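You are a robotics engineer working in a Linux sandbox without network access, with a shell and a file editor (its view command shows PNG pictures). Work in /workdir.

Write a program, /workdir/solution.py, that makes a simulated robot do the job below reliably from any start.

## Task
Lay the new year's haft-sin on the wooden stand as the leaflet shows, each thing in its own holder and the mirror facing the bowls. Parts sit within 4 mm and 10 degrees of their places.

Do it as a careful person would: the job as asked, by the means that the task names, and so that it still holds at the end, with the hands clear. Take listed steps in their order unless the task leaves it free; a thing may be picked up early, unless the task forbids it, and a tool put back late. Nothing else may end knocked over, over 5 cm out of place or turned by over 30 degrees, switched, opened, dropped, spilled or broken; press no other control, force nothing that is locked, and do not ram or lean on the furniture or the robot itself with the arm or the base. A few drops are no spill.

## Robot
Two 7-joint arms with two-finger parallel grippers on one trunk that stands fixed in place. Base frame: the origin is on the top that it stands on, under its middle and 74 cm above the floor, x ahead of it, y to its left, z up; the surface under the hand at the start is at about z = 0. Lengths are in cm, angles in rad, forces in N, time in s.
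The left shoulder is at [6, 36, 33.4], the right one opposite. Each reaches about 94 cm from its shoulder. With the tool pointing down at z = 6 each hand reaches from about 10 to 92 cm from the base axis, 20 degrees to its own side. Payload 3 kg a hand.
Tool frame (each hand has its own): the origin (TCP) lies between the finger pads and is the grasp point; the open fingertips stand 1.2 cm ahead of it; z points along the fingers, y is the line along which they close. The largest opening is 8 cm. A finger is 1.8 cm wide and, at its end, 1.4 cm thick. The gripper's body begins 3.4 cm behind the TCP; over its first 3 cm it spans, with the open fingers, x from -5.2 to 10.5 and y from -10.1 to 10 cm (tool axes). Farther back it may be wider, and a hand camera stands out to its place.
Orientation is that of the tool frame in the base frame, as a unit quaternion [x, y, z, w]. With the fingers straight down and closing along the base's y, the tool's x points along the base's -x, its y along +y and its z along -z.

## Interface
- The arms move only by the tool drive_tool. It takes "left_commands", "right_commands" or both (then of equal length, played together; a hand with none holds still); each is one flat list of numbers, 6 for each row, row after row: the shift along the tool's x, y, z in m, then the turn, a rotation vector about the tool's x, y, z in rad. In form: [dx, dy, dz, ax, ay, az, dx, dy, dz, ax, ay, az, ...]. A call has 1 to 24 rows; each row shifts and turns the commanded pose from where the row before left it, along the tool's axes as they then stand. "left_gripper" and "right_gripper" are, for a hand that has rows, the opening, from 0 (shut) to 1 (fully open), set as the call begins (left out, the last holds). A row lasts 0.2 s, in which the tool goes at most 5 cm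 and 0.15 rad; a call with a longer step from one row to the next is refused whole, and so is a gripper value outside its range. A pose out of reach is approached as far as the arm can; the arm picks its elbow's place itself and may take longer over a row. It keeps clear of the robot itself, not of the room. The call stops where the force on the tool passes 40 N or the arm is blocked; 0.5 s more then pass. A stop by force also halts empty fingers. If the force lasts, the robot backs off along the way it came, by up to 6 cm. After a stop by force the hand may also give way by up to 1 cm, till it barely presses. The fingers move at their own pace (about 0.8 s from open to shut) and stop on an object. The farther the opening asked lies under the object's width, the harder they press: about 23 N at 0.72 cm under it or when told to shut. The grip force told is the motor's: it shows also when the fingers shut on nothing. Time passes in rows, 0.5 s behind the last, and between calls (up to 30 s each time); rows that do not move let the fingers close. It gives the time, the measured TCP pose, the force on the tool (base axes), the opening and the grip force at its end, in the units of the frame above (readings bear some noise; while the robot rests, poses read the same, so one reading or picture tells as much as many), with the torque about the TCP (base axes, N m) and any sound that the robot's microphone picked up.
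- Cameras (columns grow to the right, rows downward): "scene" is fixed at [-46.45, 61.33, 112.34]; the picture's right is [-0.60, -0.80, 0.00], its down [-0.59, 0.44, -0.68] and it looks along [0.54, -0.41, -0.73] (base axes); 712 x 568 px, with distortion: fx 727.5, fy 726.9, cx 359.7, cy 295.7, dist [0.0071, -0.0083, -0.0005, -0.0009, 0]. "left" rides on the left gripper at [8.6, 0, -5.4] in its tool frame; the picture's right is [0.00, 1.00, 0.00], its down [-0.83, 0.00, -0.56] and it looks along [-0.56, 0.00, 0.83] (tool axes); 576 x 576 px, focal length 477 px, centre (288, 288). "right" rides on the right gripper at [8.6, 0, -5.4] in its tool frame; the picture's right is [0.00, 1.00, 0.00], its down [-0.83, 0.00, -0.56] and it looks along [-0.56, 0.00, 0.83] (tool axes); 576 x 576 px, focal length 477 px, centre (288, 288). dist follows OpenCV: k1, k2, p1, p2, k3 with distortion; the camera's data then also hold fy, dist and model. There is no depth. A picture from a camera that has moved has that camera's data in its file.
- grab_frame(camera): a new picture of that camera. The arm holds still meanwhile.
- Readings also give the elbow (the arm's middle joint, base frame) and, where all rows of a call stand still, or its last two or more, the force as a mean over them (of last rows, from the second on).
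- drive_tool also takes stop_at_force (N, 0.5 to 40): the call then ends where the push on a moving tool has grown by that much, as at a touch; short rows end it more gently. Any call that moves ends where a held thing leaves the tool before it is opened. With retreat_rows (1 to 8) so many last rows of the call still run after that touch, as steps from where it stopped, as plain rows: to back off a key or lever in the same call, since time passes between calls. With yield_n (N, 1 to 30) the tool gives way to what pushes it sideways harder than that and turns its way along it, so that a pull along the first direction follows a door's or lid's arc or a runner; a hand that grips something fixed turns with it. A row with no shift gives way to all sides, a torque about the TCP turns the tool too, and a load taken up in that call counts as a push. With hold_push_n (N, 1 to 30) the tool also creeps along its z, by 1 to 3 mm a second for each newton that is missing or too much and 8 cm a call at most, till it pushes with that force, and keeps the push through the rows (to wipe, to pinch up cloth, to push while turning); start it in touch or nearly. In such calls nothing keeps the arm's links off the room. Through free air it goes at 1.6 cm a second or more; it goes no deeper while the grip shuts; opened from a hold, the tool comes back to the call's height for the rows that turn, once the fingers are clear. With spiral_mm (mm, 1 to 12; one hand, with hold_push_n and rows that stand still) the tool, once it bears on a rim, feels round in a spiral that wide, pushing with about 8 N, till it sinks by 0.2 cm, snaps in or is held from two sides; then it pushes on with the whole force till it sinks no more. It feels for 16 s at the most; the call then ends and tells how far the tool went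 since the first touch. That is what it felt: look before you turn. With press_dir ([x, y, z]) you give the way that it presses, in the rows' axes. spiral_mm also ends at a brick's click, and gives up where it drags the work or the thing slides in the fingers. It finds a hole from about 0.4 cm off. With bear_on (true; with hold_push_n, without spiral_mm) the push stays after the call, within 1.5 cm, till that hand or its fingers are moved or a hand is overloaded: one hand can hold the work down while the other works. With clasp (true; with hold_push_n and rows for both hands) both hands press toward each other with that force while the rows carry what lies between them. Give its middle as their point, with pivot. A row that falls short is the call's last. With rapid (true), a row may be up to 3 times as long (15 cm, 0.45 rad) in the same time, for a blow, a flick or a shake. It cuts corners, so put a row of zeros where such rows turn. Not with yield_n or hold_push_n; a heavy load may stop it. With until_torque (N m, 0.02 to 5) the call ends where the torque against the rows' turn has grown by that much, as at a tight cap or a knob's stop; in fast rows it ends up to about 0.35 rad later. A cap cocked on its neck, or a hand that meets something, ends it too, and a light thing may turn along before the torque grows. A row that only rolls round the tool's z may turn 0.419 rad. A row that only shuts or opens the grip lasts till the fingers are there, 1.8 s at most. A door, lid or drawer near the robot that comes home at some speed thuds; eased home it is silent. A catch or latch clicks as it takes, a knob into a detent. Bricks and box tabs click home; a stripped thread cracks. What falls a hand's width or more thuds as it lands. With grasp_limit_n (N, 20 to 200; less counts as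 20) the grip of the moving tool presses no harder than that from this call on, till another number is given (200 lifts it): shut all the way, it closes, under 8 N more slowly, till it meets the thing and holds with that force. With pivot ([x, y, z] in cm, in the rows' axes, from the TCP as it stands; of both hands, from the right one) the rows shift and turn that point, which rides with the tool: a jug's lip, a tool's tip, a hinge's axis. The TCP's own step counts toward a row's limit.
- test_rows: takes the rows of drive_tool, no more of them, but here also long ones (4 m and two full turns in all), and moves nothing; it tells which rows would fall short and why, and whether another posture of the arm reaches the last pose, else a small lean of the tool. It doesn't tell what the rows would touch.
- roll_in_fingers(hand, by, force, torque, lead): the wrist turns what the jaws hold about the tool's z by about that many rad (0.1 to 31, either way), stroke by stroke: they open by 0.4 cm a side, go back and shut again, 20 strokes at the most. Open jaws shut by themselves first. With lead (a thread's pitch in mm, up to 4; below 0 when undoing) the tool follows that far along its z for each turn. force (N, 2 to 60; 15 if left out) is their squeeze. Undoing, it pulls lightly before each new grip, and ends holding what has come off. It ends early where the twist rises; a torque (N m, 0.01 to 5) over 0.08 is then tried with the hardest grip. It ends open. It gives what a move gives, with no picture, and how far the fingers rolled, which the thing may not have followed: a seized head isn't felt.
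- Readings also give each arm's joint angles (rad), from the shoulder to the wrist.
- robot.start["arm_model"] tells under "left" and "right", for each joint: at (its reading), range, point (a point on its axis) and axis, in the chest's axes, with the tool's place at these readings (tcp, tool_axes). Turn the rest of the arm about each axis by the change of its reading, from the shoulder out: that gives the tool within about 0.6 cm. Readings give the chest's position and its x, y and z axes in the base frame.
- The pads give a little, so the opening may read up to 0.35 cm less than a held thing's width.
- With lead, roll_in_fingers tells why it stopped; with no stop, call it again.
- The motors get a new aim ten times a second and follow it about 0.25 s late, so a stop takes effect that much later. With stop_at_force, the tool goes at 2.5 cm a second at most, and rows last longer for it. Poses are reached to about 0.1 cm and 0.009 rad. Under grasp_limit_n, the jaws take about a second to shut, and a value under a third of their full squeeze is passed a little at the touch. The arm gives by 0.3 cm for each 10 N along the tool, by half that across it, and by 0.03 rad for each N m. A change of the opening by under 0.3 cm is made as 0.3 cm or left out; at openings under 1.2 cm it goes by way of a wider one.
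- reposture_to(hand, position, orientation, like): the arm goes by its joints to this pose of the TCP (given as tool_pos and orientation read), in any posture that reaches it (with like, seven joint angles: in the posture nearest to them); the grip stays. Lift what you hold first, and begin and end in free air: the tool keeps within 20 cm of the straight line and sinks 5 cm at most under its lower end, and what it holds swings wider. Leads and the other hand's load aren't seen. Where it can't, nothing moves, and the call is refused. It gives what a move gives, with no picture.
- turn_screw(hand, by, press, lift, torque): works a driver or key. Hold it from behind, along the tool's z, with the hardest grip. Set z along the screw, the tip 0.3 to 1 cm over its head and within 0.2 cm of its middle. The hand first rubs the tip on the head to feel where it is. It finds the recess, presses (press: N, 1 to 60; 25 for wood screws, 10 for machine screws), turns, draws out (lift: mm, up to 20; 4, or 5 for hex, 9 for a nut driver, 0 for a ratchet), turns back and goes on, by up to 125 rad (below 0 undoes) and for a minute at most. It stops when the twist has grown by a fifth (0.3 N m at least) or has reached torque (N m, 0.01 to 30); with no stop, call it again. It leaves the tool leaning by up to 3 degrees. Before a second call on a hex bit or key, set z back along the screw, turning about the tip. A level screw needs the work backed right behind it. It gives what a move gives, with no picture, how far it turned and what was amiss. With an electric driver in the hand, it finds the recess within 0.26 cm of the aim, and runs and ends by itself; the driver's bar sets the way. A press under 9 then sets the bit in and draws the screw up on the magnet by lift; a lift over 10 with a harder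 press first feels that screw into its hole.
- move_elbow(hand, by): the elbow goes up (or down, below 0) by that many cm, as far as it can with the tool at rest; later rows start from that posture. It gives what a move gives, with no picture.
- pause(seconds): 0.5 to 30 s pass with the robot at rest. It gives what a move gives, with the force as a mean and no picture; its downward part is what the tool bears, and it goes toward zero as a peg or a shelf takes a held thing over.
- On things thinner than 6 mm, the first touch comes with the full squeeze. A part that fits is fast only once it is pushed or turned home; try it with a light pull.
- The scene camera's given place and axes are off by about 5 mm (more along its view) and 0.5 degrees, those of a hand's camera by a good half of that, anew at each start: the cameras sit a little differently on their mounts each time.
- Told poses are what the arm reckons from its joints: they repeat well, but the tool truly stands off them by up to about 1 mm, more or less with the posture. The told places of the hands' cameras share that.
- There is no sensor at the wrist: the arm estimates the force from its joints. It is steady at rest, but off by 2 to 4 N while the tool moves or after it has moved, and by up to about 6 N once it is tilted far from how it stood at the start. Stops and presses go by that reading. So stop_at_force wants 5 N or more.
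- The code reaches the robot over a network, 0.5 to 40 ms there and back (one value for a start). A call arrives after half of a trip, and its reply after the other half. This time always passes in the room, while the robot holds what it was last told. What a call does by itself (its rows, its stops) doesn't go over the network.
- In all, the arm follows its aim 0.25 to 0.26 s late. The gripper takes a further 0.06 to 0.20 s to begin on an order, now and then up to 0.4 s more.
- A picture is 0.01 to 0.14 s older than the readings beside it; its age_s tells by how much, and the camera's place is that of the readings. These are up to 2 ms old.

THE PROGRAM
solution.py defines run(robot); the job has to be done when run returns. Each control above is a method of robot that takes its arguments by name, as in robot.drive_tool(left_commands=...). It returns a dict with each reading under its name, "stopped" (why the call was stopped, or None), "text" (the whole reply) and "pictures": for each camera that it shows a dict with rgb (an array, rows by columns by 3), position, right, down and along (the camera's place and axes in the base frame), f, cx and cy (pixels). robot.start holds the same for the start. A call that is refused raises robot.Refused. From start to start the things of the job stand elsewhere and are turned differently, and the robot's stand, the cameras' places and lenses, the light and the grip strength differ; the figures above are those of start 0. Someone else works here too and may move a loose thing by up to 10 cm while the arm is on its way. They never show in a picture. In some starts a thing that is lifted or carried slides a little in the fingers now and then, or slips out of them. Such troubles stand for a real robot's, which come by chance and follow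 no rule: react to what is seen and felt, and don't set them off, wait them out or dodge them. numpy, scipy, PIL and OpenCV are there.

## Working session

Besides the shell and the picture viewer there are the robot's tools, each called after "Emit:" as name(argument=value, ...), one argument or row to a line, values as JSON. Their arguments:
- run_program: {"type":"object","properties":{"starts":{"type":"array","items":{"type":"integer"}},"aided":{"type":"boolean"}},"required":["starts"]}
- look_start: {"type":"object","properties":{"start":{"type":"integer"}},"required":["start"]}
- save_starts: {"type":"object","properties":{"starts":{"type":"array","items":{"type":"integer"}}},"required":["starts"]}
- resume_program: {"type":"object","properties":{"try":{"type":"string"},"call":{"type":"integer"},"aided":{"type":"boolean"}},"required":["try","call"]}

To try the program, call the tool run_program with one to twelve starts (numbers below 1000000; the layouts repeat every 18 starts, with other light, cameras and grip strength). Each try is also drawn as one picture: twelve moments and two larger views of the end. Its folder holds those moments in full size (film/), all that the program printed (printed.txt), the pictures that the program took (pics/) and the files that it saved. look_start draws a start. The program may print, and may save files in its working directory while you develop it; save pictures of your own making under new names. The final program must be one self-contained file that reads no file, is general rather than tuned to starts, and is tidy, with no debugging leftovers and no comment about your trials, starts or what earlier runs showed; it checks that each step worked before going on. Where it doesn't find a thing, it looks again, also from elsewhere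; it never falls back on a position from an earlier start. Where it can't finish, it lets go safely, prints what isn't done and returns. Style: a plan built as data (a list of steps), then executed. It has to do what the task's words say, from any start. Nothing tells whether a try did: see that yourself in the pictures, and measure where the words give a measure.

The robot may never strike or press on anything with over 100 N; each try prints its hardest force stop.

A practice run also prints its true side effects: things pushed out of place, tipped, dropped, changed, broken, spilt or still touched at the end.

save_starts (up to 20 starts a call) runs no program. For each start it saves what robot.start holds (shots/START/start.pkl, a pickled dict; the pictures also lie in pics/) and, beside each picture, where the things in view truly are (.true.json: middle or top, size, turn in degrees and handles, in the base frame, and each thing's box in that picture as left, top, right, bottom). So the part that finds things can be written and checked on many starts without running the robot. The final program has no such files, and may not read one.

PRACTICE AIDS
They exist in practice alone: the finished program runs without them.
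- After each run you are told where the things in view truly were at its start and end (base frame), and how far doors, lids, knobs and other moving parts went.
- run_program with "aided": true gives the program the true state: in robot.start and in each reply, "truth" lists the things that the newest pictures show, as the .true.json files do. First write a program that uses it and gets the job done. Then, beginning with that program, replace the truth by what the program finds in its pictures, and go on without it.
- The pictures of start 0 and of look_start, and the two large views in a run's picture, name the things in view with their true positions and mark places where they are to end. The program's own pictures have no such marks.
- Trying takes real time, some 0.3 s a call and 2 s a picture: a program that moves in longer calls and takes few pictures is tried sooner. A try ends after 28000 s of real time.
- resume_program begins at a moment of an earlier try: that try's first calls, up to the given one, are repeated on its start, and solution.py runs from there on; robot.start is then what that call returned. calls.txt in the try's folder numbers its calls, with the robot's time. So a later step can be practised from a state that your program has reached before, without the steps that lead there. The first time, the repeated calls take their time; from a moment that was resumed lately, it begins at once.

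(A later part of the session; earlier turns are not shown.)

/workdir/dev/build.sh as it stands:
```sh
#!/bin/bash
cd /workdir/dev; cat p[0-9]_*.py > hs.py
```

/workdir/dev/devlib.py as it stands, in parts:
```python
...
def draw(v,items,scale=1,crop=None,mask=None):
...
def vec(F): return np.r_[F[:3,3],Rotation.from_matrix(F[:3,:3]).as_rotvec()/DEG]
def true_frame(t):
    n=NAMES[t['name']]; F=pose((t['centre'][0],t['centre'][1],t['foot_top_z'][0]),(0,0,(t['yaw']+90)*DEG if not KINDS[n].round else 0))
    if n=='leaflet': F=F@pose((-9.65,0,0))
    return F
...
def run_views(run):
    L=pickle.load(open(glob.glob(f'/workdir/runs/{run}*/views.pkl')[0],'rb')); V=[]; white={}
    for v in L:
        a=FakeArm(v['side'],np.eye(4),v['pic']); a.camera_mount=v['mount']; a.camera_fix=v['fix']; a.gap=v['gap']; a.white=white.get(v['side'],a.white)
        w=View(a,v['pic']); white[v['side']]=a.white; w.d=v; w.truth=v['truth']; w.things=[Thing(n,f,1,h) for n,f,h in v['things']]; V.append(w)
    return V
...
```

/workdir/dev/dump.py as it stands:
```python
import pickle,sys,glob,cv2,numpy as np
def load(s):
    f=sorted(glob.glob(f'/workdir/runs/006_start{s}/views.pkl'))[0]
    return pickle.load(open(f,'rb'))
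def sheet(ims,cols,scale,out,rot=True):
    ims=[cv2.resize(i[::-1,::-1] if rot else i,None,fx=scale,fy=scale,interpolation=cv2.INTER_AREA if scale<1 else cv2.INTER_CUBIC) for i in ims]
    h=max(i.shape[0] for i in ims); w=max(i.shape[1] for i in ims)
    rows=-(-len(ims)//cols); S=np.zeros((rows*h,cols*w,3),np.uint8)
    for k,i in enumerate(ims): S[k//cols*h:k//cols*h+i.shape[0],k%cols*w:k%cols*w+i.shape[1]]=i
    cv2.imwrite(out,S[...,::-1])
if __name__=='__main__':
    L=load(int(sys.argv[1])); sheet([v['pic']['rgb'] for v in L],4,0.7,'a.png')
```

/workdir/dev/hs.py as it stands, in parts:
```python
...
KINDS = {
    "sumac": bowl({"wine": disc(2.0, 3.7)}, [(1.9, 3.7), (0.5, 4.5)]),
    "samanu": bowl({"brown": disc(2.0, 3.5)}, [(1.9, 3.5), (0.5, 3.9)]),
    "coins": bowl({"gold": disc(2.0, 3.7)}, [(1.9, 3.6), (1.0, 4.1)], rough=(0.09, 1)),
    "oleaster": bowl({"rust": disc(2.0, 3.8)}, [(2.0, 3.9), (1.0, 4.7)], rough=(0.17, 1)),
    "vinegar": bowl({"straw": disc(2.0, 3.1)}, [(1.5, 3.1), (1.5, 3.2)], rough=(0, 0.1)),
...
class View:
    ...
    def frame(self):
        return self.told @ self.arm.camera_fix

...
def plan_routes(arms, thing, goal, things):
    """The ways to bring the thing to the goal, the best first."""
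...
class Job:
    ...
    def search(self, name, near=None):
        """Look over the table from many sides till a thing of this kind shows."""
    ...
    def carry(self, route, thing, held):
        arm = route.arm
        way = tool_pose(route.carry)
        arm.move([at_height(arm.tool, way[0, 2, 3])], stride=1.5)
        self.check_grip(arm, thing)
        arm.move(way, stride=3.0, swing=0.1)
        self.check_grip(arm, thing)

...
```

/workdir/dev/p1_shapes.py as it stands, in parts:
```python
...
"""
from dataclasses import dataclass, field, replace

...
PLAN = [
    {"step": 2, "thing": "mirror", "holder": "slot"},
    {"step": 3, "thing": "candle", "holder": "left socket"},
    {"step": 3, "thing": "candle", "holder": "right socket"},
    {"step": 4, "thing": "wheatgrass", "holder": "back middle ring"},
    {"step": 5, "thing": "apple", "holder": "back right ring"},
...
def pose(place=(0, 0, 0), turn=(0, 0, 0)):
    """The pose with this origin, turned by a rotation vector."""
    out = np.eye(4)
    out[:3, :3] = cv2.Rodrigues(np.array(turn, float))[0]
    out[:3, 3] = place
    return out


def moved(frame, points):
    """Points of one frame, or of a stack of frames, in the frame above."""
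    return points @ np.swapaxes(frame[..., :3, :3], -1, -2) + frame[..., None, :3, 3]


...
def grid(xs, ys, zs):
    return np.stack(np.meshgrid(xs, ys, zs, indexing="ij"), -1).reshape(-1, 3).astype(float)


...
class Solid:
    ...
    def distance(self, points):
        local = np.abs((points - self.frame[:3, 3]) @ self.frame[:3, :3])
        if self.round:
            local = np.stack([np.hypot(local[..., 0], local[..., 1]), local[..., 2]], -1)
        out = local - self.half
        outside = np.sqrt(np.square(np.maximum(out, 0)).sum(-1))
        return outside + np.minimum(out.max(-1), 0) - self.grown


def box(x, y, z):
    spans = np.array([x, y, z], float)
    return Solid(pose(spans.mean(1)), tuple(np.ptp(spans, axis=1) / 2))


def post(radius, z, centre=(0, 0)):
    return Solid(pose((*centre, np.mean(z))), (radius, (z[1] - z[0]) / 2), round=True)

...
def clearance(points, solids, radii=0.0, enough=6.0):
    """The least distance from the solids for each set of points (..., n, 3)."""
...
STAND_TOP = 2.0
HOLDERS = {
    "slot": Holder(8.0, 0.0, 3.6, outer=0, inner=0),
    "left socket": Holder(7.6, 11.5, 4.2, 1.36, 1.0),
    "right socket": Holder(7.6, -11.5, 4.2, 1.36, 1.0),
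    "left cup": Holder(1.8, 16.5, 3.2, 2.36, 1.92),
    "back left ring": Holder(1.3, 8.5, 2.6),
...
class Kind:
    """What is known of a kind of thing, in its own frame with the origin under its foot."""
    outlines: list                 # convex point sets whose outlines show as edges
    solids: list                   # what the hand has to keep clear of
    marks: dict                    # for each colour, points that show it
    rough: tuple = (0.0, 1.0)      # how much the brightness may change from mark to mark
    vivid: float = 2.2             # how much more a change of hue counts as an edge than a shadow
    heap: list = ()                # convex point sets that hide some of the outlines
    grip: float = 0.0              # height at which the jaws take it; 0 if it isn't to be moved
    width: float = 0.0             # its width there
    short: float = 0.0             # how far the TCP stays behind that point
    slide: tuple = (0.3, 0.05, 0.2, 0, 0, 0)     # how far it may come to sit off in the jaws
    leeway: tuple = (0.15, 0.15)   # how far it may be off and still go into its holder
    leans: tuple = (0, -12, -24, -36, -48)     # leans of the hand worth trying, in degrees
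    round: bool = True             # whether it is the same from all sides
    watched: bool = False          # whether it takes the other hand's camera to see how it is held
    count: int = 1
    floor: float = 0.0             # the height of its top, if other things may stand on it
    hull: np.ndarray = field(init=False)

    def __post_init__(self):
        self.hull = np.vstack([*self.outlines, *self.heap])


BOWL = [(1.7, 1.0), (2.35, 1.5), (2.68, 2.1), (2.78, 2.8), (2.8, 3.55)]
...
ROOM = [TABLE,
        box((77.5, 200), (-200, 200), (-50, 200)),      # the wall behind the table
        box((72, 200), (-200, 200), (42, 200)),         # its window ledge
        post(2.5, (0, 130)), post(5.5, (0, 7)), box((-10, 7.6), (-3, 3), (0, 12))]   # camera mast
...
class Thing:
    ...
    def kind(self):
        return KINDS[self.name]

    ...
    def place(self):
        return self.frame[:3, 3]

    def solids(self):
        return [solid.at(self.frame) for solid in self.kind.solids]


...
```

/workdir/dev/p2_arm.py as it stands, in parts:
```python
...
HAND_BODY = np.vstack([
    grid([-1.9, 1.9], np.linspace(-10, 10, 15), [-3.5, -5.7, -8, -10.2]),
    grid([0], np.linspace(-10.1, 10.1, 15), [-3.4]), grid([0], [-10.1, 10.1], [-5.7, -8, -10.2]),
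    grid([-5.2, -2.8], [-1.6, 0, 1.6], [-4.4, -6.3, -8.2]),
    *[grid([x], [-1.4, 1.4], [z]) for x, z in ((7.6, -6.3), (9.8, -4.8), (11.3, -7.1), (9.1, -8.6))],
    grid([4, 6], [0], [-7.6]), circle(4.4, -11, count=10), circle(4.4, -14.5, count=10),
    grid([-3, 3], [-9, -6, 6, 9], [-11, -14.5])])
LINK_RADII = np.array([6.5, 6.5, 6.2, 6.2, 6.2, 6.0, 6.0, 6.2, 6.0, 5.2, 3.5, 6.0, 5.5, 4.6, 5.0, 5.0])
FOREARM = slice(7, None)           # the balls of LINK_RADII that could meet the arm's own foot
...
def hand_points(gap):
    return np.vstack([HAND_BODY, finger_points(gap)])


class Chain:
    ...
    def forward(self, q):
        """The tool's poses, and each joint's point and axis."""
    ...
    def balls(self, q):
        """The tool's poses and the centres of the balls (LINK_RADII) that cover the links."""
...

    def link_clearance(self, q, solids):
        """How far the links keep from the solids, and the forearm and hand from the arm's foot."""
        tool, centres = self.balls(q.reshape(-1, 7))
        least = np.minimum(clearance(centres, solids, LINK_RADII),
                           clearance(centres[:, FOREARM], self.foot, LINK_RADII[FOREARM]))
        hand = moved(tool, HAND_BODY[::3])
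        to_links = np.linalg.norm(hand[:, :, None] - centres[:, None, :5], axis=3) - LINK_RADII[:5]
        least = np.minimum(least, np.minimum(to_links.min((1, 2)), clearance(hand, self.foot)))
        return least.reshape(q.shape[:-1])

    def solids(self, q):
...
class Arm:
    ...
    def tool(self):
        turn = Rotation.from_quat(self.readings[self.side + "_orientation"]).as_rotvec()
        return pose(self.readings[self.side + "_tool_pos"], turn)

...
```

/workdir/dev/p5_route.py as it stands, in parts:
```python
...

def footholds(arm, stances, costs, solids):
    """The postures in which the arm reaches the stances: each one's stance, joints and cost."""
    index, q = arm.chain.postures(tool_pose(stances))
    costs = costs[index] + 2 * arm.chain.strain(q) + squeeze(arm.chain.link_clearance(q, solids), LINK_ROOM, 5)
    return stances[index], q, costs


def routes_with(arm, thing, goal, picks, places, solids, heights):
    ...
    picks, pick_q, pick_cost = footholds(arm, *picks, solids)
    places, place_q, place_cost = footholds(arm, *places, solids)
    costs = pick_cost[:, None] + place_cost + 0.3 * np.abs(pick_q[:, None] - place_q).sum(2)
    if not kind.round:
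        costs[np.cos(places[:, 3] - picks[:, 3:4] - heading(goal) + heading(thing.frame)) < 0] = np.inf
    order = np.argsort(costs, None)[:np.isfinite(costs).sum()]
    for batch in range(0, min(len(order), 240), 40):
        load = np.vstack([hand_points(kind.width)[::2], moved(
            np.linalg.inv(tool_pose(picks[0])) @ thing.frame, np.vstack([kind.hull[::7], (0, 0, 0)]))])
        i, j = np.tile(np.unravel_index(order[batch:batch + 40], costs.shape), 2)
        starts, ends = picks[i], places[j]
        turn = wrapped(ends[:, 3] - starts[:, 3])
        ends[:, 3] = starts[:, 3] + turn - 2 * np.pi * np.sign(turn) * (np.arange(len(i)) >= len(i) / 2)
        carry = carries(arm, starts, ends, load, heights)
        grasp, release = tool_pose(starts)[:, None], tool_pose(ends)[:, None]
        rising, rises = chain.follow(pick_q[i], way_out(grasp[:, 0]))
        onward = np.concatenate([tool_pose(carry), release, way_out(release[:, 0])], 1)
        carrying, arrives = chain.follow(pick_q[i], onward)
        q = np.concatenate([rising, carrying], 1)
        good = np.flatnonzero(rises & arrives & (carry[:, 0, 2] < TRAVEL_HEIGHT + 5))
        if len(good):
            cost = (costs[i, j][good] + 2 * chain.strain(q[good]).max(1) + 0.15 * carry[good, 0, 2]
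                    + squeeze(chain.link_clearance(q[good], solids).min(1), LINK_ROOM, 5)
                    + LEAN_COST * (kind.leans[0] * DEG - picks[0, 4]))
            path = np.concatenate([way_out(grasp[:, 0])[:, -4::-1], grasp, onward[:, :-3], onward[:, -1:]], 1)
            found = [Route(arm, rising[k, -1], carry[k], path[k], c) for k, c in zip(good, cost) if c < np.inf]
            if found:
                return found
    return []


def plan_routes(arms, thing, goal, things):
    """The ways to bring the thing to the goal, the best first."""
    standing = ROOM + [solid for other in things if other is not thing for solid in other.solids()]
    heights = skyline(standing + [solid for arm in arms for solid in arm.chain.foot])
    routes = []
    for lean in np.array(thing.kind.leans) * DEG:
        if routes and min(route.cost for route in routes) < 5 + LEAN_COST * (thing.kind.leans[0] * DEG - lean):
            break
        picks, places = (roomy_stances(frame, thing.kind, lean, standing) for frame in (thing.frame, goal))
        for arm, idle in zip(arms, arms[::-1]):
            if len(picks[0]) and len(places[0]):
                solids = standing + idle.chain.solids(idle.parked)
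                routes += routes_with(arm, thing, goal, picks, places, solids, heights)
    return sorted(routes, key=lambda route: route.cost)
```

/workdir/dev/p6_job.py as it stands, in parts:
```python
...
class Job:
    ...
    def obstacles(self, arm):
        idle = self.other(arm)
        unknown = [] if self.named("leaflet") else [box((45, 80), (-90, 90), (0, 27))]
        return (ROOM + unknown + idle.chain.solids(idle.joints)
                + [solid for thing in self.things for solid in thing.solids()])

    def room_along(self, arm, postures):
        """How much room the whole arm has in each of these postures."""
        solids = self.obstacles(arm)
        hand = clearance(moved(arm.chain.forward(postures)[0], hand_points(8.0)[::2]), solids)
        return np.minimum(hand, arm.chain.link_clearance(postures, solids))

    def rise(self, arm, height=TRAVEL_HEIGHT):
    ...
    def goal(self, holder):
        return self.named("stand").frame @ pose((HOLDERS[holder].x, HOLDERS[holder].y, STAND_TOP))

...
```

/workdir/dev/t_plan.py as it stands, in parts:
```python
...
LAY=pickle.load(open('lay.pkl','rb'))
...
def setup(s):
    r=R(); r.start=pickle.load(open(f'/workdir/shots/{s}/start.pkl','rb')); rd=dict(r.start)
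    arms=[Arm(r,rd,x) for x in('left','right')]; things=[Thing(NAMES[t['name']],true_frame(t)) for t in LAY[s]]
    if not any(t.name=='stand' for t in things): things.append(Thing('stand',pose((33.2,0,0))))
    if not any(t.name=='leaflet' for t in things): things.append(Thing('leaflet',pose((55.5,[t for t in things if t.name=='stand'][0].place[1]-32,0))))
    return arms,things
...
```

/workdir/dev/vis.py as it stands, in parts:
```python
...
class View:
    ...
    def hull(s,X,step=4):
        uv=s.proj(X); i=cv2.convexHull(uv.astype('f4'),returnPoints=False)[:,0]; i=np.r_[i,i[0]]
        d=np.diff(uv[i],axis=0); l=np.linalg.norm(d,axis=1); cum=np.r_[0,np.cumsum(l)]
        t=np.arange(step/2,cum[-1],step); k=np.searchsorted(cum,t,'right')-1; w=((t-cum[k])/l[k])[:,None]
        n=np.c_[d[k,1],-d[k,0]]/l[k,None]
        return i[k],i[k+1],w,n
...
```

```bash
cd /workdir/dev; cat > t_ref.py <<'E'
from t_plan import *
def state(run,name):
    L=pickle.load(open(glob.glob(f'/workdir/runs/{run}*/views.pkl')[0],'rb'))
    return [Thing(n,f,1,h) for n,f,h in L[-1]['things']]
for run,s,name,holder in [('013_start0',0,'sumac','first front ring'),('013_start0',0,'coins','third front ring'),('013_start5',5,'vinegar','fifth front ring'),('013_start6',6,'oleaster','fourth front ring')]:
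    arms,_=setup(s); things=state(run,name); th=[t for t in things if t.name==name][0]
    stand=[t for t in things if t.name=='stand'][0]; h=HOLDERS[holder]; goal=stand.frame@pose((h.x,h.y,STAND_TOP))
    rs=plan_routes(arms,th,goal,things)
    print(run,name,th.place,len(rs))
    for r in rs[:3]:
        a=r.arm; idle=arms[a is arms[0]]; q=r.joints; tool,c=a.chain.balls(q[None]); hp=moved(tool,hand_points(8))
        print(' ',a.side,q,tool[0,:3,3],r.carry[0,3:]/DEG,'cost %.1f'%r.cost)
        for lab,S in (('mast',ROOM[3:]),('idle',idle.chain.solids(idle.parked)),('foot',a.chain.foot)):
            print('     ',lab,'hand %.1f'%clearance(hp,S,enough=20.)[0],'links %.1f'%clearance(c[:,7:],S,LINK_RADII[7:],enough=20.)[0],end='')
        print()
E
python3 t_ref.py; python3 -c "
import pickle;s=pickle.load(open('/workdir/shots/0/start.pkl','rb'));print(s['arm_model']['left']['range'],s['arm_model']['right']['range'])"
```

```text
013_start0 sumac [ 16.26 -22.69   0.  ] 18
  left [-0.28  0.38  1.65  2.32 -0.44  0.5  -3.24] [ 16.68 -20.29  30.  ] [ 80. -24.] cost 9.1
      mast hand 11.3 links 3.7      idle hand 0.7 links 9.6      foot hand 20.0 links 20.0
  left [-0.28  0.38  1.65  2.32 -0.44  0.5  -3.24] [ 16.68 -20.29  30.  ] [ 80. -24.] cost 9.6
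      mast hand 11.3 links 3.7      idle hand 0.7 links 9.6      foot hand 20.0 links 20.0
  left [-0.19  0.76  1.61  2.21 -0.74  0.74 -3.43] [ 17.48 -20.58  30.  ] [ 60. -24.] cost 10.2
      mast hand 13.3 links 8.5      idle hand 0.8 links 10.0      foot hand 20.0 links 20.0
013_start0 coins [ 23.22 -37.04   0.  ] 5
  left [ 0.31  1.06  1.39  1.56 -0.9   1.02 -3.51] [ 24.44 -34.93  30.  ] [ 60. -24.] cost 11.3
      mast hand 20.0 links 18.5      idle hand -1.6 links 8.6      foot hand 20.0 links 20.0
  left [ 1.25  0.73 -0.17  1.14  0.75  1.41  1.29] [ 26.54 -35.83  30.  ] [ 20. -36.] cost 11.8
      mast hand 20.0 links 11.2      idle hand 6.7 links 12.1      foot hand 20.0 links 20.0
  left [ 0.17  1.16  1.45  1.71 -0.95  0.81 -3.52] [ 24.99 -33.99  30.  ] [ 60. -36.] cost 12.5
      mast hand 20.0 links 19.7      idle hand -0.2 links 10.0      foot hand 20.0 links 20.0
013_start5 vinegar [  8.74 -20.65   0.  ] 22
  left [-0.11  1.01  1.69  2.23 -0.87  0.93 -3.58] [ 10.61 -19.08  30.  ] [ 40. -24.] cost 8.4
      mast hand 8.8 links 5.9      idle hand 0.7 links 8.2      foot hand 20.0 links 20.0
  left [-0.11  1.01  1.69  2.23 -0.87  0.93 -3.58] [ 10.61 -19.08  30.  ] [ 40. -24.] cost 8.6
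      mast hand 8.8 links 5.9      idle hand 0.7 links 8.2      foot hand 20.0 links 20.0
  left [ 0.02  0.87  1.66  2.12 -0.83  1.09 -3.55] [  9.69 -19.85  30.  ] [ 40. -12.] cost 9.6
      mast hand 9.0 links 3.8      idle hand -1.3 links 6.2      foot hand 20.0 links 20.0
013_start6 oleaster [26.89 38.03  0.  ] 37
  right [ 0.4   0.82  1.11  1.58 -0.71  0.82 -3.26] [27.31 35.63 30.  ] [-80. -24.] cost 8.9
      mast hand 20.0 links 17.2      idle hand 0.5 links 8.1      foot hand 20.0 links 20.0
  right [ 0.69  0.56  0.71  1.66 -0.48  0.66 -2.97] [26.47 35.63 30.  ] [-100.  -24.] cost 9.0
      mast hand 20.0 links 12.3      idle hand -0.7 links 5.3      foot hand 20.0 links 20.0
  right [ 0.69  0.56  0.71  1.66 -0.48  0.66 -2.97] [26.47 35.63 30.  ] [-100.  -24.] cost 9.1
      mast hand 20.0 links 12.3      idle hand -0.7 links 5.3      foot hand 20.0 links 20.0
[[-2.86234, 2.86234], [-1.72788, 1.72788], [-2.86234, 2.86234], [0.10472, 3.03687], [-2.86234, 2.86234], [-0.57596, 3.12414], [-3.64774, 2.07694]] [[-2.86234, 2.86234], [-1.72788, 1.72788], [-2.86234, 2.86234], [0.10472, 3.03687], [-2.86234, 2.86234], [-0.57596, 3.12414], [-3.64774, 2.07694]]
```

```bash
cd /workdir/dev; sed -n 1,32p ../runs/013_start1/trace.txt | cut -c1-200; python3 - <<'E'
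from devlib import *
V=run_views('013_start1')
print(len(V))
for i in range(14,30): print(i,V[i].arm.side,V[i].tool[:3,3],[(t['centre'],t['tilt']) for t in V[i].truth if 'candle' in t['name']])
E
```

```text
survey t 71.7 [] missing [] [ 33.17 -10.02   0.     0.     0.     0.02] [ 0.31 -0.17  0.03  0.24 -0.19 -0.09] [-0.49 -0.15 -0.21 -0.05 -0.05 -0.02]
LAY mirror slot t 71.7 call 57
  route ('right', array([42.59, 23.88, 19.6 ,  2.  ,  0.  ]), array([ 41.17, -10.02,  19.6 ,   1.57,   0.  ]), np.float64(4.0))
   v17 pick mirror q0.90 change [ 0.1  -0.14  0.   -0.   -0.07 -0.55] tilt 0.1 err [0.06 0.06 0.  ] truetilt 0
  held [ 0.02 -0.   14.3 ] gap 0.8
  watch True [32.34  5.41 30.82]
   v18 sight_in_hand mirror q1.00 change [-0.08  0.    0.09 -0.12 -0.13 -0.05] tilt 0.6 err [ 0.06 -0.13  0.14] truetilt 0
   touch miss [-0.02 -0.    0.49] gap 0.8
   v20 sits mirror q0.90 change [-0.01  0.01  0.05  0.07 -0.19 -0.  ] tilt 0.4 err [-0.02  0.04  0.17] truetilt 0
  sits True
LAY candle left socket t 122.4 call 87
  SEARCH ('candle', array([42.51, 16.72,  0.8 ]))
  TROUBLE the candle was not where it had been seen t 141.9 call 102
LAY candle left socket t 141.9 call 102
  SEARCH ('candle', array([32.95, 12.39,  0.  ]))
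  TROUBLE the candle was not where it had been seen t 162.0 call 114
LAY candle left socket t 162.0 call 114
  SEARCH ('candle', array([33.24, 12.75,  0.  ]))
  TROUBLE the candle was not where it had been seen t 187.6 call 130
LAY candle right socket t 187.6 call 130
  route ('right', array([32.95, 12.37, 14.  ,  0.98,  0.  ]), array([ 40.78, -21.52,  14.  ,   0.63,   0.  ]), np.float64(4.4))
   v30 pick candle q0.50 change [0.13 0.08 0.   0.   0.   0.  ] tilt 0.0 err [ 0.05  0.06 -0.7 ] truetilt 6
  held [ 0.16 -0.06  8.4 ] gap 1.78
   v31 sight_in_hand candle q0.81 change [-0.05  0.01  0.18 -1.11 -1.07  0.  ] tilt 1.5 err [ 0.05  0.05 -0.6 ] truetilt 6
   touch miss [-0.02  0.04  2.12] gap 1.78
   v32 sight_in_hand candle q0.75 change [-0.05  0.01  0.04 -0.12  0.87 -0.  ] tilt 0.8 err [-0.08  0.01 -0.59] truetilt 4
   touch miss [-0.01  0.06  2.18] gap 1.78
   v33 sight_in_hand candle q0.86 change [-0.03  0.01  0.14  0.1  -1.21  0.  ] tilt 1.0 err [-0.05 -0.04 -0.44] truetilt 5
   touch miss [-0.09  0.06  2.38] gap 1.78
   v34 sight_in_hand candle q0.85 change [-0.04 -0.01  0.01  0.07  0.64  0.  ] tilt 0.0 err [-0.1  -0.05 -0.41] truetilt 4
   touch miss [0.13 0.09 2.33] gap 1.78
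   v35 sight_in_hand candle q0.85 change [-0.02  0.01  0.05  0.13 -1.21  0.  ] tilt 1.3 err [-0.07 -0.04 -0.34] truetilt 5
95
14 left [33.07 -3.09 34.16] [([37.2, 28.5, 6.3], 0), ([42.6, 16.7, 6.3], 0), ([40.9, 23.1, 1.4], 0)]
15 left [ 32.66 -10.12  34.88] [([37.2, 28.5, 6.3], 0), ([42.6, 16.7, 6.3], 0)]
16 right [42.68 23.85 30.07] [([37.2, 28.5, 6.3], 0), ([42.6, 16.7, 6.3], 0), ([40.9, 23.1, 1.4], 0)]
17 right [42.43 24.02 20.94] [([37.2, 28.5, 6.3], 0), ([42.6, 16.7, 6.3], 0), ([40.9, 23.1, 1.4], 0)]
18 right [ 41.21 -10.05  20.35] [([35.4, 26.0, 6.3], 0), ([33.5, 12.8, 6.4], 6), ([35.8, 19.4, 1.4], 0)]
19 left [32.32  5.44 30.8 ] [([35.4, 26.0, 6.3], 0), ([33.5, 12.8, 6.4], 6), ([35.8, 19.4, 1.4], 0)]
20 right [41.32 -9.67 22.14] [([35.4, 26.0, 6.3], 0), ([33.5, 12.8, 6.4], 6), ([35.8, 19.4, 1.4], 0)]
21 right [42.5  16.74 30.06] [([35.4, 26.0, 6.3], 0), ([33.5, 12.8, 6.4], 6), ([35.8, 19.4, 1.4], 0)]
22 left [31.   12.81 35.01] [([35.4, 26.0, 6.3], 0), ([33.5, 12.8, 6.4], 6), ([35.8, 19.4, 1.4], 0)]
23 left [43.2  20.24 31.87] [([35.4, 26.0, 6.3], 0), ([33.5, 12.8, 6.4], 6), ([35.8, 19.4, 1.4], 0)]
24 right [32.99 12.36 30.03] [([35.4, 26.0, 6.3], 0), ([33.5, 12.8, 6.4], 6), ([35.8, 19.4, 1.4], 0)]
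25 left [30.99 12.83 34.97] [([35.4, 26.0, 6.3], 0), ([33.5, 12.8, 6.4], 6), ([35.8, 19.4, 1.4], 0)]
26 right [33.33 12.68 30.  ] [([35.4, 26.0, 6.3], 0), ([33.5, 12.8, 6.4], 6), ([35.8, 19.4, 1.4], 0)]
27 left [30.97 12.82 34.99] [([35.4, 26.0, 6.3], 0), ([33.5, 12.8, 6.4], 6), ([35.8, 19.4, 1.4], 0)]
28 left [43.2  20.24 31.87] [([35.4, 26.0, 6.3], 0), ([33.5, 12.8, 6.4], 6), ([35.8, 19.4, 1.4], 0)]
29 right [33.04 12.33 29.99] [([35.4, 26.0, 6.3], 0), ([33.5, 12.8, 6.4], 6), ([35.8, 19.4, 1.4], 0)]
```

```bash
cd /workdir/dev; python3 - <<'E'
from t_plan import *
L=pickle.load(open('/workdir/runs/013_start1/views.pkl','rb'))
things=[Thing(n,f,1,h) for n,f,h in L[-1]['things']]
for t in things: print(t.name,vec(t.frame),t.holder)
for t in LAY[1]:
    if 'leaf' in t['name'] or 'rest' in t['name']: print(vec(true_frame(t)))
E
python3 t_plan.py 1; grep -E "^LAY|TROUBLE|MAKE" ../runs/013_start1/trace.txt | tail -32 | cut -c1-100
```

```text
stand [ 33.17 -10.02   0.     0.     0.     0.02] None
leaflet [ 55.85 -44.31   0.     0.     0.    -0.88] None
rack [41.04 23.07  0.    0.    0.   24.52] None
egg rest [ 45.29 -40.82   0.     0.     0.    -7.05] None
mirror [ 41.16 -10.01   1.97  -0.34   0.17  -0.08] slot
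sumac [ 27.42   6.01   1.87  -0.45  -1.86 147.3 ] first front ring
oleaster [ 26.97 -18.04   1.9    0.13  -0.75   0.07] fourth front ring
vinegar [ 27.54 -26.06   1.81  -0.45  -0.98  56.14] fifth front ring
wheatgrass [  34.2    -9.83    1.79   -1.21    1.79 -176.02] back middle ring
yellow egg [ 44.76 -44.69   0.6    0.     0.     0.  ] None
blue egg [ 48.43 -16.19   0.     0.     0.     0.  ] None
apple [ 34.42 -18.54   2.39  -0.05  -0.1  -76.13] back right ring
candle [35.2  26.62  0.    0.    0.    0.  ] None
coins [  26.41   -9.98    1.85   -0.2     0.06 -139.99] None
samanu [11.9  12.48  0.    0.    0.    0.  ] None
garlic [34.58 -1.29  1.88  1.95 -0.25 44.13] back left ring
candle [33.7 13.   0.   0.   0.   0. ] None
[ 45.3 -40.8   0.    0.    0.   -7. ]
[ 56.05 -44.43   0.     0.     0.    -1.  ]
1 24s mir r0 h20 c4 | can r0 h14 c2 | can r0 h17 c5 | whe r-58 h8 c6 | app r-36 h15 c15 | gar r-48 h15 c9 | **yellow egg [ 44.8 -44.6] | blu r-24 h21 c9 | sam r-24 h8 c5 | sum l-12 h14 c6 | vin r-36 h8 c8 | ole l-12 h20 c6 | **coins [ 15.  -50.7]
  TROUBLE the candle was not where it had been seen t 302.7 call 221
LAY candle right socket t 302.7 call 221
  TROUBLE the candle was not where it had been seen t 324.1 call 234
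LAY wheatgrass back middle ring t 324.1 call 234
LAY apple back right ring t 367.2 call 259
LAY garlic back left ring t 407.3 call 284
LAY yellow egg right cup t 442.3 call 307
  MAKE WAY
  TROUBLE no arm can bring the yellow egg to its place t 442.3 call 307
LAY yellow egg right cup t 442.3 call 307
  MAKE WAY
  TROUBLE no arm can bring the yellow egg to its place t 442.3 call 307
LAY yellow egg right cup t 442.3 call 307
  MAKE WAY
  TROUBLE no arm can bring the yellow egg to its place t 442.3 call 307
LAY blue egg left cup t 442.3 call 307
  TROUBLE the blue egg does not go down into its place t 523.9 call 348
LAY blue egg left cup t 540.8 call 354
  TROUBLE the blue egg does not go down into its place t 585.9 call 392
LAY blue egg left cup t 602.1 call 397
  TROUBLE the blue egg does not go down into its place t 648.0 call 435
LAY samanu second front ring t 664.1 call 440
  TROUBLE the right arm refused a posture: it found no way there; nothing moved t 669.7 call 442
LAY samanu second front ring t 669.7 call 442
  TROUBLE the right arm refused a posture: it found no way there; nothing moved t 669.7 call 442
LAY samanu second front ring t 669.7 call 442
  TROUBLE the right arm refused a posture: it found no way there; nothing moved t 669.7 call 442
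LAY sumac first front ring t 669.7 call 442
LAY vinegar fifth front ring t 718.8 call 468
LAY oleaster fourth front ring t 755.7 call 493
LAY coins third front ring t 794.2 call 518
  MAKE WAY
```

```bash
cd /workdir/runs; grep -A14 "LAY blue egg left cup t 442" 013_start1/trace.txt | cut -c1-170; grep -A14 "LAY coins third front ring t 522" 013_start5/trace.txt | cut -c1-170;  grep -A13 "LAY samanu second front ring t 401" 013_start6/trace.txt | cut -c1-170; grep -h "sits apple\|sits .* egg\|sits coins" 013_*/trace.txt | cut -c1-150
```

```text
LAY blue egg left cup t 442.3 call 307
  route ('right', array([ 48.62, -16.44,  21.27,  -2.79,   0.  ]), array([34.97,  6.48, 21.27, -2.37,  0.  ]), np.float64(9.0))
   v58 pick blue egg q0.81 change [-0.1  -0.01  0.    0.    0.    0.  ] tilt 0.0 err [-0.11  0.12  0.  ] truetilt 0
  held [ 0.04 -0.01  2.36] gap 4.12
   v59 sight_in_hand blue egg q0.00 change [ 0.12 -0.    0.08  0.   -0.   -0.  ] tilt 0.0 err [-0.14 -0.11  0.02] truetilt 1
   touch miss [ 0.01 -0.04  1.85] gap 4.12
   v60 sight_in_hand blue egg q0.00 change [-0.05  0.01  0.06  0.    0.    0.  ] tilt 0.0 err [-0.12  0.01  0.05] truetilt 1
   touch miss [0.01 0.03 1.88] gap 4.12
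   v61 sight_in_hand blue egg q0.00 change [-0.07  0.    0.07  0.    0.   -0.  ] tilt 0.0 err [-0.04 -0.03  0.12] truetilt 1
   touch miss [0.04 0.05 1.98] gap 4.12
   v62 sight_in_hand blue egg q0.00 change [-0.06  0.    0.06 -0.   -0.   -0.  ] tilt 0.3 err [-0.03  0.08  0.16] truetilt 1
   touch miss [0.   0.11 1.97] gap 4.12
  TROUBLE the blue egg does not go down into its place t 523.9 call 348
   touch miss [-0.04 -0.01  0.91] gap 4.12
LAY blue egg left cup t 540.8 call 354
LAY coins third front ring t 522.6 call 350
  route ('left', array([ 30.47, -45.79,  12.86,   1.4 ,  -0.63]), array([26.4 , -4.92, 12.86,  2.45, -0.63]), np.float64(11.7))
   v65 pick coins q1.00 change [ 0.02 -0.1   0.    0.    0.    0.  ] tilt 0.0 err [ 0.02 -0.05  0.  ] truetilt 0
  held [-2.03 -0.01  2.78] gap 5.4
   v66 sight_in_hand coins q1.00 change [ 0.04  0.01  0.04  0.   -1.25 -0.  ] tilt 1.6 err [0.06 0.06 0.1 ] truetilt 0
   touch miss [0.05 0.05 1.02] gap 5.4
   v67 sight_in_hand coins q1.00 change [ 0.04 -0.03 -0.02  0.39 -1.52 -0.  ] tilt 1.6 err [-0.01  0.15  0.06] truetilt 1
   touch miss [-0.03 -0.    1.03] gap 5.4
   v68 sight_in_hand coins q1.00 change [-0.    0.   -0.06  1.15 -0.38  0.  ] tilt 1.2 err [-0.05  0.09  0.17] truetilt 3
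   touch miss [0.02 0.01 1.04] gap 5.4
   v69 sight_in_hand coins q1.00 change [-0.01 -0.   -0.01  0.5  -0.67  0.  ] tilt 0.9 err [-0.06  0.12  0.13] truetilt 4
   touch miss [-0.03  0.    1.04] gap 5.4
  TROUBLE the coins does not go down into its place t 583.3 call 391
   touch miss [-0.07  0.06  0.99] gap 5.4
LAY coins third front ring t 599.5 call 396
LAY samanu second front ring t 401.3 call 279
  route ('left', array([13.57, 57.41, 11.93,  1.4 , -0.42]), array([26.85, 17.99, 11.93, -0.7 , -0.42]), np.float64(8.6))
   v54 pick samanu q1.00 change [-0.01  0.03  0.    0.    0.    0.  ] tilt 0.0 err [0.02 0.03 0.  ] truetilt 0
  held [-1.39  0.    3.1 ] gap 5.45
   v55 sight_in_hand samanu q1.00 change [-0.01  0.01  0.17 -0.74  0.81 -0.  ] tilt 0.6 err [-0.07  0.08  0.23] truetilt 0
   touch miss [ 0.03 -0.    1.03] gap 5.42
   v56 sight_in_hand samanu q1.00 change [-0.    0.    0.01  0.01 -0.    0.  ] tilt 0.0 err [-0.01 -0.    0.23] truetilt 1
   touch miss [ 0.04 -0.02  1.03] gap 5.42
   v57 sight_in_hand samanu q1.00 change [ 0.02 -0.01 -0.06 -0.58 -0.04  0.  ] tilt 0.1 err [-0.05 -0.02  0.25] truetilt 1
   touch miss [-0.02 -0.13  0.99] gap 5.42
   v58 sight_in_hand samanu q1.00 change [ 0.    0.   -0.   -0.08  0.    0.  ] tilt 0.4 err [-0.   -0.05  0.2 ] truetilt 2
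   touch miss [0.   0.06 0.99] gap 5.42
  TROUBLE the samanu does not go down into its place t 454.4 call 318
   touch miss [0.08 0.09 0.99] gap 5.42
   v45 sits yellow egg q1.00 change [ 0.05 -0.36  0.23 -0.    0.   -0.  ] tilt 0.4 err [0.43 0.13 0.67] truetilt 0
   v49 sits blue egg q1.00 change [-0.23  0.14  0.14  0.    0.   -0.  ] tilt 0.1 err [-0.14 -0.16  0.49] truetilt 0
   v52 sits apple q1.00 change [-0.08 -0.09  0.44  0.   -0.   -0.  ] tilt 0.1 err [-0.08 -0.04  0.59] truetilt 0
   v90 sits coins q1.00 change [ 0.02 -0.19  0.05 -2.08  0.11 -0.  ] tilt 1.8 err [ 0.02 -0.    0.14] truetilt 0
   v94 sits coins q1.00 change [-0.03  0.08 -0.11 -0.06 -0.46  0.  ] tilt 0.6 err [-0.02  0.08 -0.06] truetilt 0
   v39 sits apple q0.69 change [-0.21 -0.05  0.29 -0.    0.    0.  ] tilt 0.1 err [0.02 0.13 0.15] truetilt 0
   v47 sits yellow egg q1.00 change [-0.33  0.07  0.23 -0.    0.    0.  ] tilt 0.3 err [-0.08  0.38  0.56] truetilt 0
   v51 sits blue egg q0.90 change [-0.15 -0.08 -0.01  0.   -0.   -0.  ] tilt 0.2 err [ 0.1  -0.16  0.23] truetilt 0
   v74 sits coins q1.00 change [ 0.06 -0.36 -0.04 -3.71 -0.43  0.  ] tilt 4.1 err [ 0.29 -0.02  0.03] truetilt 0
   v40 sits apple q0.78 change [-0.16  0.01  0.19 -0.   -0.    0.  ] tilt 0.4 err [-0.    0.07  0.  ] truetilt 0
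   v48 sits yellow egg q1.00 change [-0.08 -0.2   0.09  0.    0.   -0.  ] tilt 0.5 err [-0.   -0.08  0.23] truetilt 0
   v52 sits blue egg q0.89 change [ 0.28 -0.02  0.09 -0.    0.   -0.  ] tilt 0.3 err [0.1  0.12 0.43] truetilt 0
   v75 sits coins q1.00 change [-0.12  0.05  0.12  2.    2.82  0.  ] tilt 3.6 err [-0.23 -0.04  0.07] truetilt 0
```

```bash
cd /workdir/runs; python3 - <<'E'
import re,glob,collections
D=collections.defaultdict(list)
for f in sorted(glob.glob('01[13]_*/trace.txt')):
    name=None;n=0
    for l in open(f):
        if l.startswith('LAY'): name=l.split()[1]; n=0
        if 'sight_in_hand' in l and 'stand' not in l:
            ch=re.search(r'change \[(.*?)\]',l).group(1).split(); er=re.search(r'err \[(.*?)\]',l); er=er.group(1).split() if er else ['0']*3
        if 'touch miss' in l and n==0:
            n=1; m=float(re.search(r'\[(.*?)\]',l).group(1).split()[2]); D[name].append(f'{m-.6:.2f}/{float(ch[2]):.2f}/{float(er[2]):.2f}')
print('excess/dz by vision/err z')
for k,v in D.items(): print(k,*v)
E
cd ../dev; python3 - <<'E'
from devlib import *
V=run_views('013_start6')
sheet([draw(V[i],[(f[3],KINDS[f[1]].outlines) for f in V[i].d['fits'] if f[1]!='stand'],1) for i in (54,55,39,40,47,48)],3,1,'a.png')
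E
```

```text
excess/dz by vision/err z
mirror -0.01/0.13/0.18 -0.03/0.16/0.13 -0.11/0.09/0.14 1.53/-0.09/-0.07 -0.05/0.11/0.08 0.01/0.13/0.18
candle -0.06/0.13/0.12 0.01/0.17/0.19 -0.04/0.14/0.09 -0.04/0.15/0.16 1.52/0.18/-0.60 -0.03/0.18/0.26 -0.04/0.21/0.20 2.04/0.11/-0.04 0.00/0.15/0.09 -0.13/0.02/0.02 -0.07/0.10/0.16
wheatgrass -0.08/0.00/0.04 -0.21/0.00/0.03 -0.22/-0.00/0.03 -0.19/-0.00/0.10 0.37/0.00/0.09
apple -0.06/0.07/0.27 -0.02/0.19/0.15 -0.28/-0.13/-0.17 -0.38/-0.18/-0.14
garlic -0.21/0.04/0.11 -0.07/0.13/0.16 0.26/-0.01/-0.02 -0.03/0.13/0.06 -0.17/-0.02/0.06
yellow -0.08/0.08/0.03 0.24/0.09/0.24 0.17/0.02/0.14 -0.05/-0.15/-0.09
blue 0.14/0.03/0.16 1.25/0.08/0.02 1.17/0.06/0.18 1.16/0.10/0.16 0.00/-0.02/0.21 0.14/-0.06/-0.06
samanu -0.10/0.15/0.17 0.04/0.24/0.31 0.43/0.17/0.23 0.33/0.03/0.13
vinegar -0.15/0.01/0.02 -0.14/0.02/0.02 -0.08/0.06/0.06
oleaster -0.22/0.01/0.01 -0.12/0.05/0.09 -0.15/0.05/0.10
sumac -0.15/0.05/0.05 0.25/0.04/0.18 -0.26/-0.04/-0.07
coins 0.09/0.06/0.06 0.42/0.04/0.10 0.47/-0.00/-0.00 -0.28/-0.11/-0.07
```

View /workdir/dev/a.png

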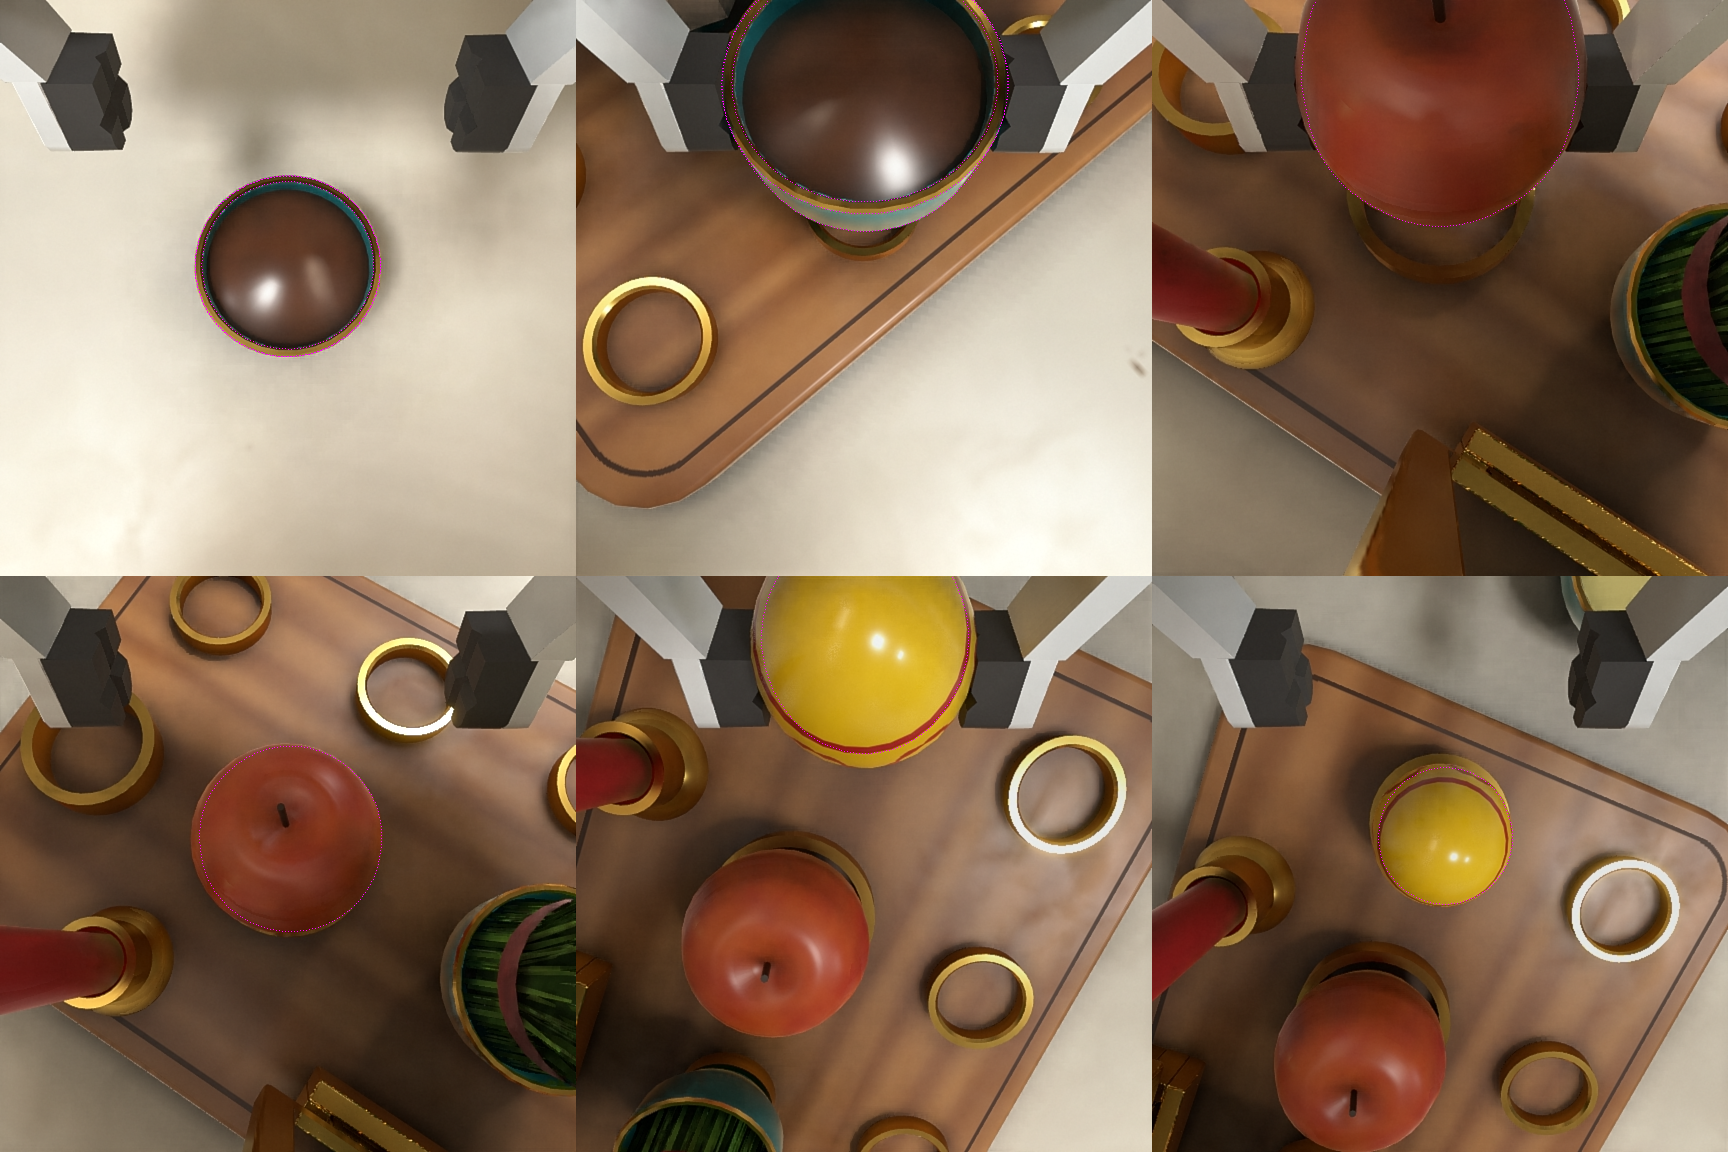

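```bash
cd /workdir/dev; python3 - <<'E'
import re
s=open('p1_shapes.py').read()
s=s.replace('''        return outside + np.minimum(out.max(-1), 0) - self.grown
''','''        return outside + np.minimum(out.max(-1), 0) - self.grown

    def filling(self):
        """Points about 2 cm apart that fill it."""
        half = (self.half[0], *self.half) if self.round else self.half
        points = grid(*[np.linspace(-size, size, int(size) + 2) for size in half])
        if self.round:
            points[:, :2] /= np.maximum(1, np.hypot(points[:, :1], points[:, 1:2]) / half[0])
        return moved(self.frame, points)
''')
s=s.replace('''    hull: np.ndarray = field(init=False)

    def __post_init__(self):
        self.hull = np.vstack([*self.outlines, *self.heap])
''','''
    def __post_init__(self):
        self.hull = np.vstack([*self.outlines, *self.heap])
''').replace("dataclass, field, replace","dataclass, replace")
open('p1_shapes.py','w').write(s)
s=open('p2_arm.py').read()
s=s.replace('''    def link_clearance(self, q, solids):
        """How far the links keep from the solids, and the forearm and hand from the arm's foot."""
        tool, centres = self.balls(q.reshape(-1, 7))
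        least = np.minimum(clearance(centres, solids, LINK_RADII),
                           clearance(centres[:, FOREARM], self.foot, LINK_RADII[FOREARM]))
        hand = moved(tool, HAND_BODY[::3])
        to_links = np.linalg.norm(hand[:, :, None] - centres[:, None, :5], axis=3) - LINK_RADII[:5]
        least = np.minimum(least, np.minimum(to_links.min((1, 2)), clearance(hand, self.foot)))
        return least.reshape(q.shape[:-1])
''','''    def room(self, q, shunned, low=()):
        """How far the arm keeps from itself and from what it shuns, and its links from low things."""
        tool, centres = self.balls(q.reshape(-1, 7))
        hand = moved(tool, HAND_HULL)
        to_links = np.linalg.norm(hand[:, :, None] - centres[:, None, :5], axis=3) - LINK_RADII[:5]
        return np.min([to_links.min((1, 2)), clearance(hand, [*shunned, *self.foot]),
                       clearance(centres[:, FOREARM], self.foot, LINK_RADII[FOREARM]),
                       clearance(centres, [*shunned, *low], LINK_RADII)], 0).reshape(q.shape[:-1])
''')
s=s.replace('''LINK_RADII = np''','''HAND_HULL = np.vstack([grid([-1.9, 1.9], np.linspace(-10, 10, 5), [-3.5, -10.2]),
                       grid([-5.2, 11.3], [-1.6, 1.6], [-4.6, -8.4]), grid([0], [-5.4, 5.4], [1.2]),
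                       grid([-3, 3], [-9, 9], [-14.5])])
LINK_RADII = np''',1)
open('p2_arm.py','w').write(s)
s=open('p5_route.py').read()
s=s.replace("def footholds(arm, stances, costs, solids):","def footholds(arm, stances, costs, solids):")
s=s.replace("arm.chain.link_clearance(q, solids)","arm.chain.room(q, *solids)").replace("chain.link_clearance(q[good], solids)","chain.room(q[good], *solids)")
s=s.replace("np.vstack([kind.hull[::7], (0, 0, 0)]))])","np.vstack([solid.filling() for solid in kind.solids]))])")
s=s.replace("solids = standing + idle.chain.solids(idle.parked)","solids = ROOM[1:] + idle.chain.solids(idle.parked), standing")
open('p5_route.py','w').write(s)
s=open('p6_job.py').read()
s=s.replace('''        solids = self.obstacles(arm)
        hand = clearance(moved(arm.chain.forward(postures)[0], hand_points(8.0)[::2]), solids)
        return np.minimum(hand, arm.chain.link_clearance(postures, solids))
''','''        return arm.chain.room(postures, self.obstacles(arm))
''')
open('p6_job.py','w').write(s)
E
./build.sh; cat > t_park.py <<'E'
from t_plan import *
from multiprocessing import Pool
def go(a):
    s,parked=a
    arms,things=setup(s); stand=[t for t in things if t.name=='stand'][0]; out=[]; cs=[]
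    for arm in arms: arm.parked=np.array(parked)
    for step in PLAN:
        c=[t for t in things if t.name==step['thing'] and not t.holder]
        if not c: continue
        h=HOLDERS[step['holder']]; goal=stand.frame@pose((h.x,h.y,STAND_TOP)); th=min(c,key=lambda t:np.linalg.norm(t.place-goal[:3,3]))
        rs=plan_routes(arms,th,goal,things)
        if rs: cs.append(rs[0].cost)
        else: out.append(f'{s}:{th.name[:4]}({th.place[0]:.0f},{th.place[1]:.0f})')
        th.frame=goal; th.holder=step['holder']
    return out,cs
if __name__=='__main__':
  for parked in eval(sys.argv[1]):
    t0=time.time()
    with Pool(2) as p: R=p.map(go,[(s,parked) for s in range(18)],1)
    print(parked,'%.0fs'%(time.time()-t0),'mean cost %.2f'%np.mean(sum([r[1] for r in R],[])),*sum([r[0] for r in R],[]),flush=True)
E
export OMP_NUM_THREADS=1 OPENBLAS_NUM_THREADS=1; python3 t_park.py "[[-0.75,-0.45,0,2.0,0,1.6,-0.75],[-1.57,0,0,1.6,0,1.6,-0.75]]"; python3 - <<'E'
import pickle,numpy as np
print([np.round(pickle.load(open(f'/workdir/shots/{s}/start.pkl','rb'))['pictures']['scene']['position']).astype(int).tolist() for s in range(18)])
E
```

```text
[-0.75, -0.45, 0, 2.0, 0, 1.6, -0.75] 226s mean cost 6.67 0:suma(16,-23) 1:appl(25,40) 1:yell(45,-45) 1:coin(15,-51) 2:garl(6,-23) 3:appl(15,48) 3:sama(56,26) 6:garl(13,-12) 7:sama(5,16) 7:coin(23,-35) 8:suma(16,-67) 8:coin(31,-70) 9:yell(3,-22) 10:suma(17,-23) 11:appl(30,19) 11:coin(23,-48) 13:olea(25,36) 15:coin(17,-46) 17:coin(26,-54)
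[-1.57, 0, 0, 1.6, 0, 1.6, -0.75] 212s mean cost 6.48 1:yell(45,-45) 1:coin(15,-51) 2:garl(6,-23) 3:appl(15,48) 3:sama(56,26) 4:sama(26,44) 6:garl(13,-12) 7:sama(5,16) 7:coin(23,-35) 8:suma(16,-67) 8:coin(31,-70) 9:yell(3,-22) 11:appl(30,19) 11:coin(23,-48) 13:olea(25,36) 15:coin(17,-46) 17:coin(26,-54)
[[-46, 61, 112], [10, -96, 77], [2, -2, 122], [-9, 3, 90], [-57, 74, 46], [-10, -21, 157], [-5, 3, 112], [8, 94, 40], [-10, -40, 153], [-10, 2, 89], [9, -91, 77], [2, 6, 109], [-12, -3, 113], [17, -75, 70], [-14, 14, 110], [-46, -84, 112], [19, -83, 72], [-17, -41, 146]]
```

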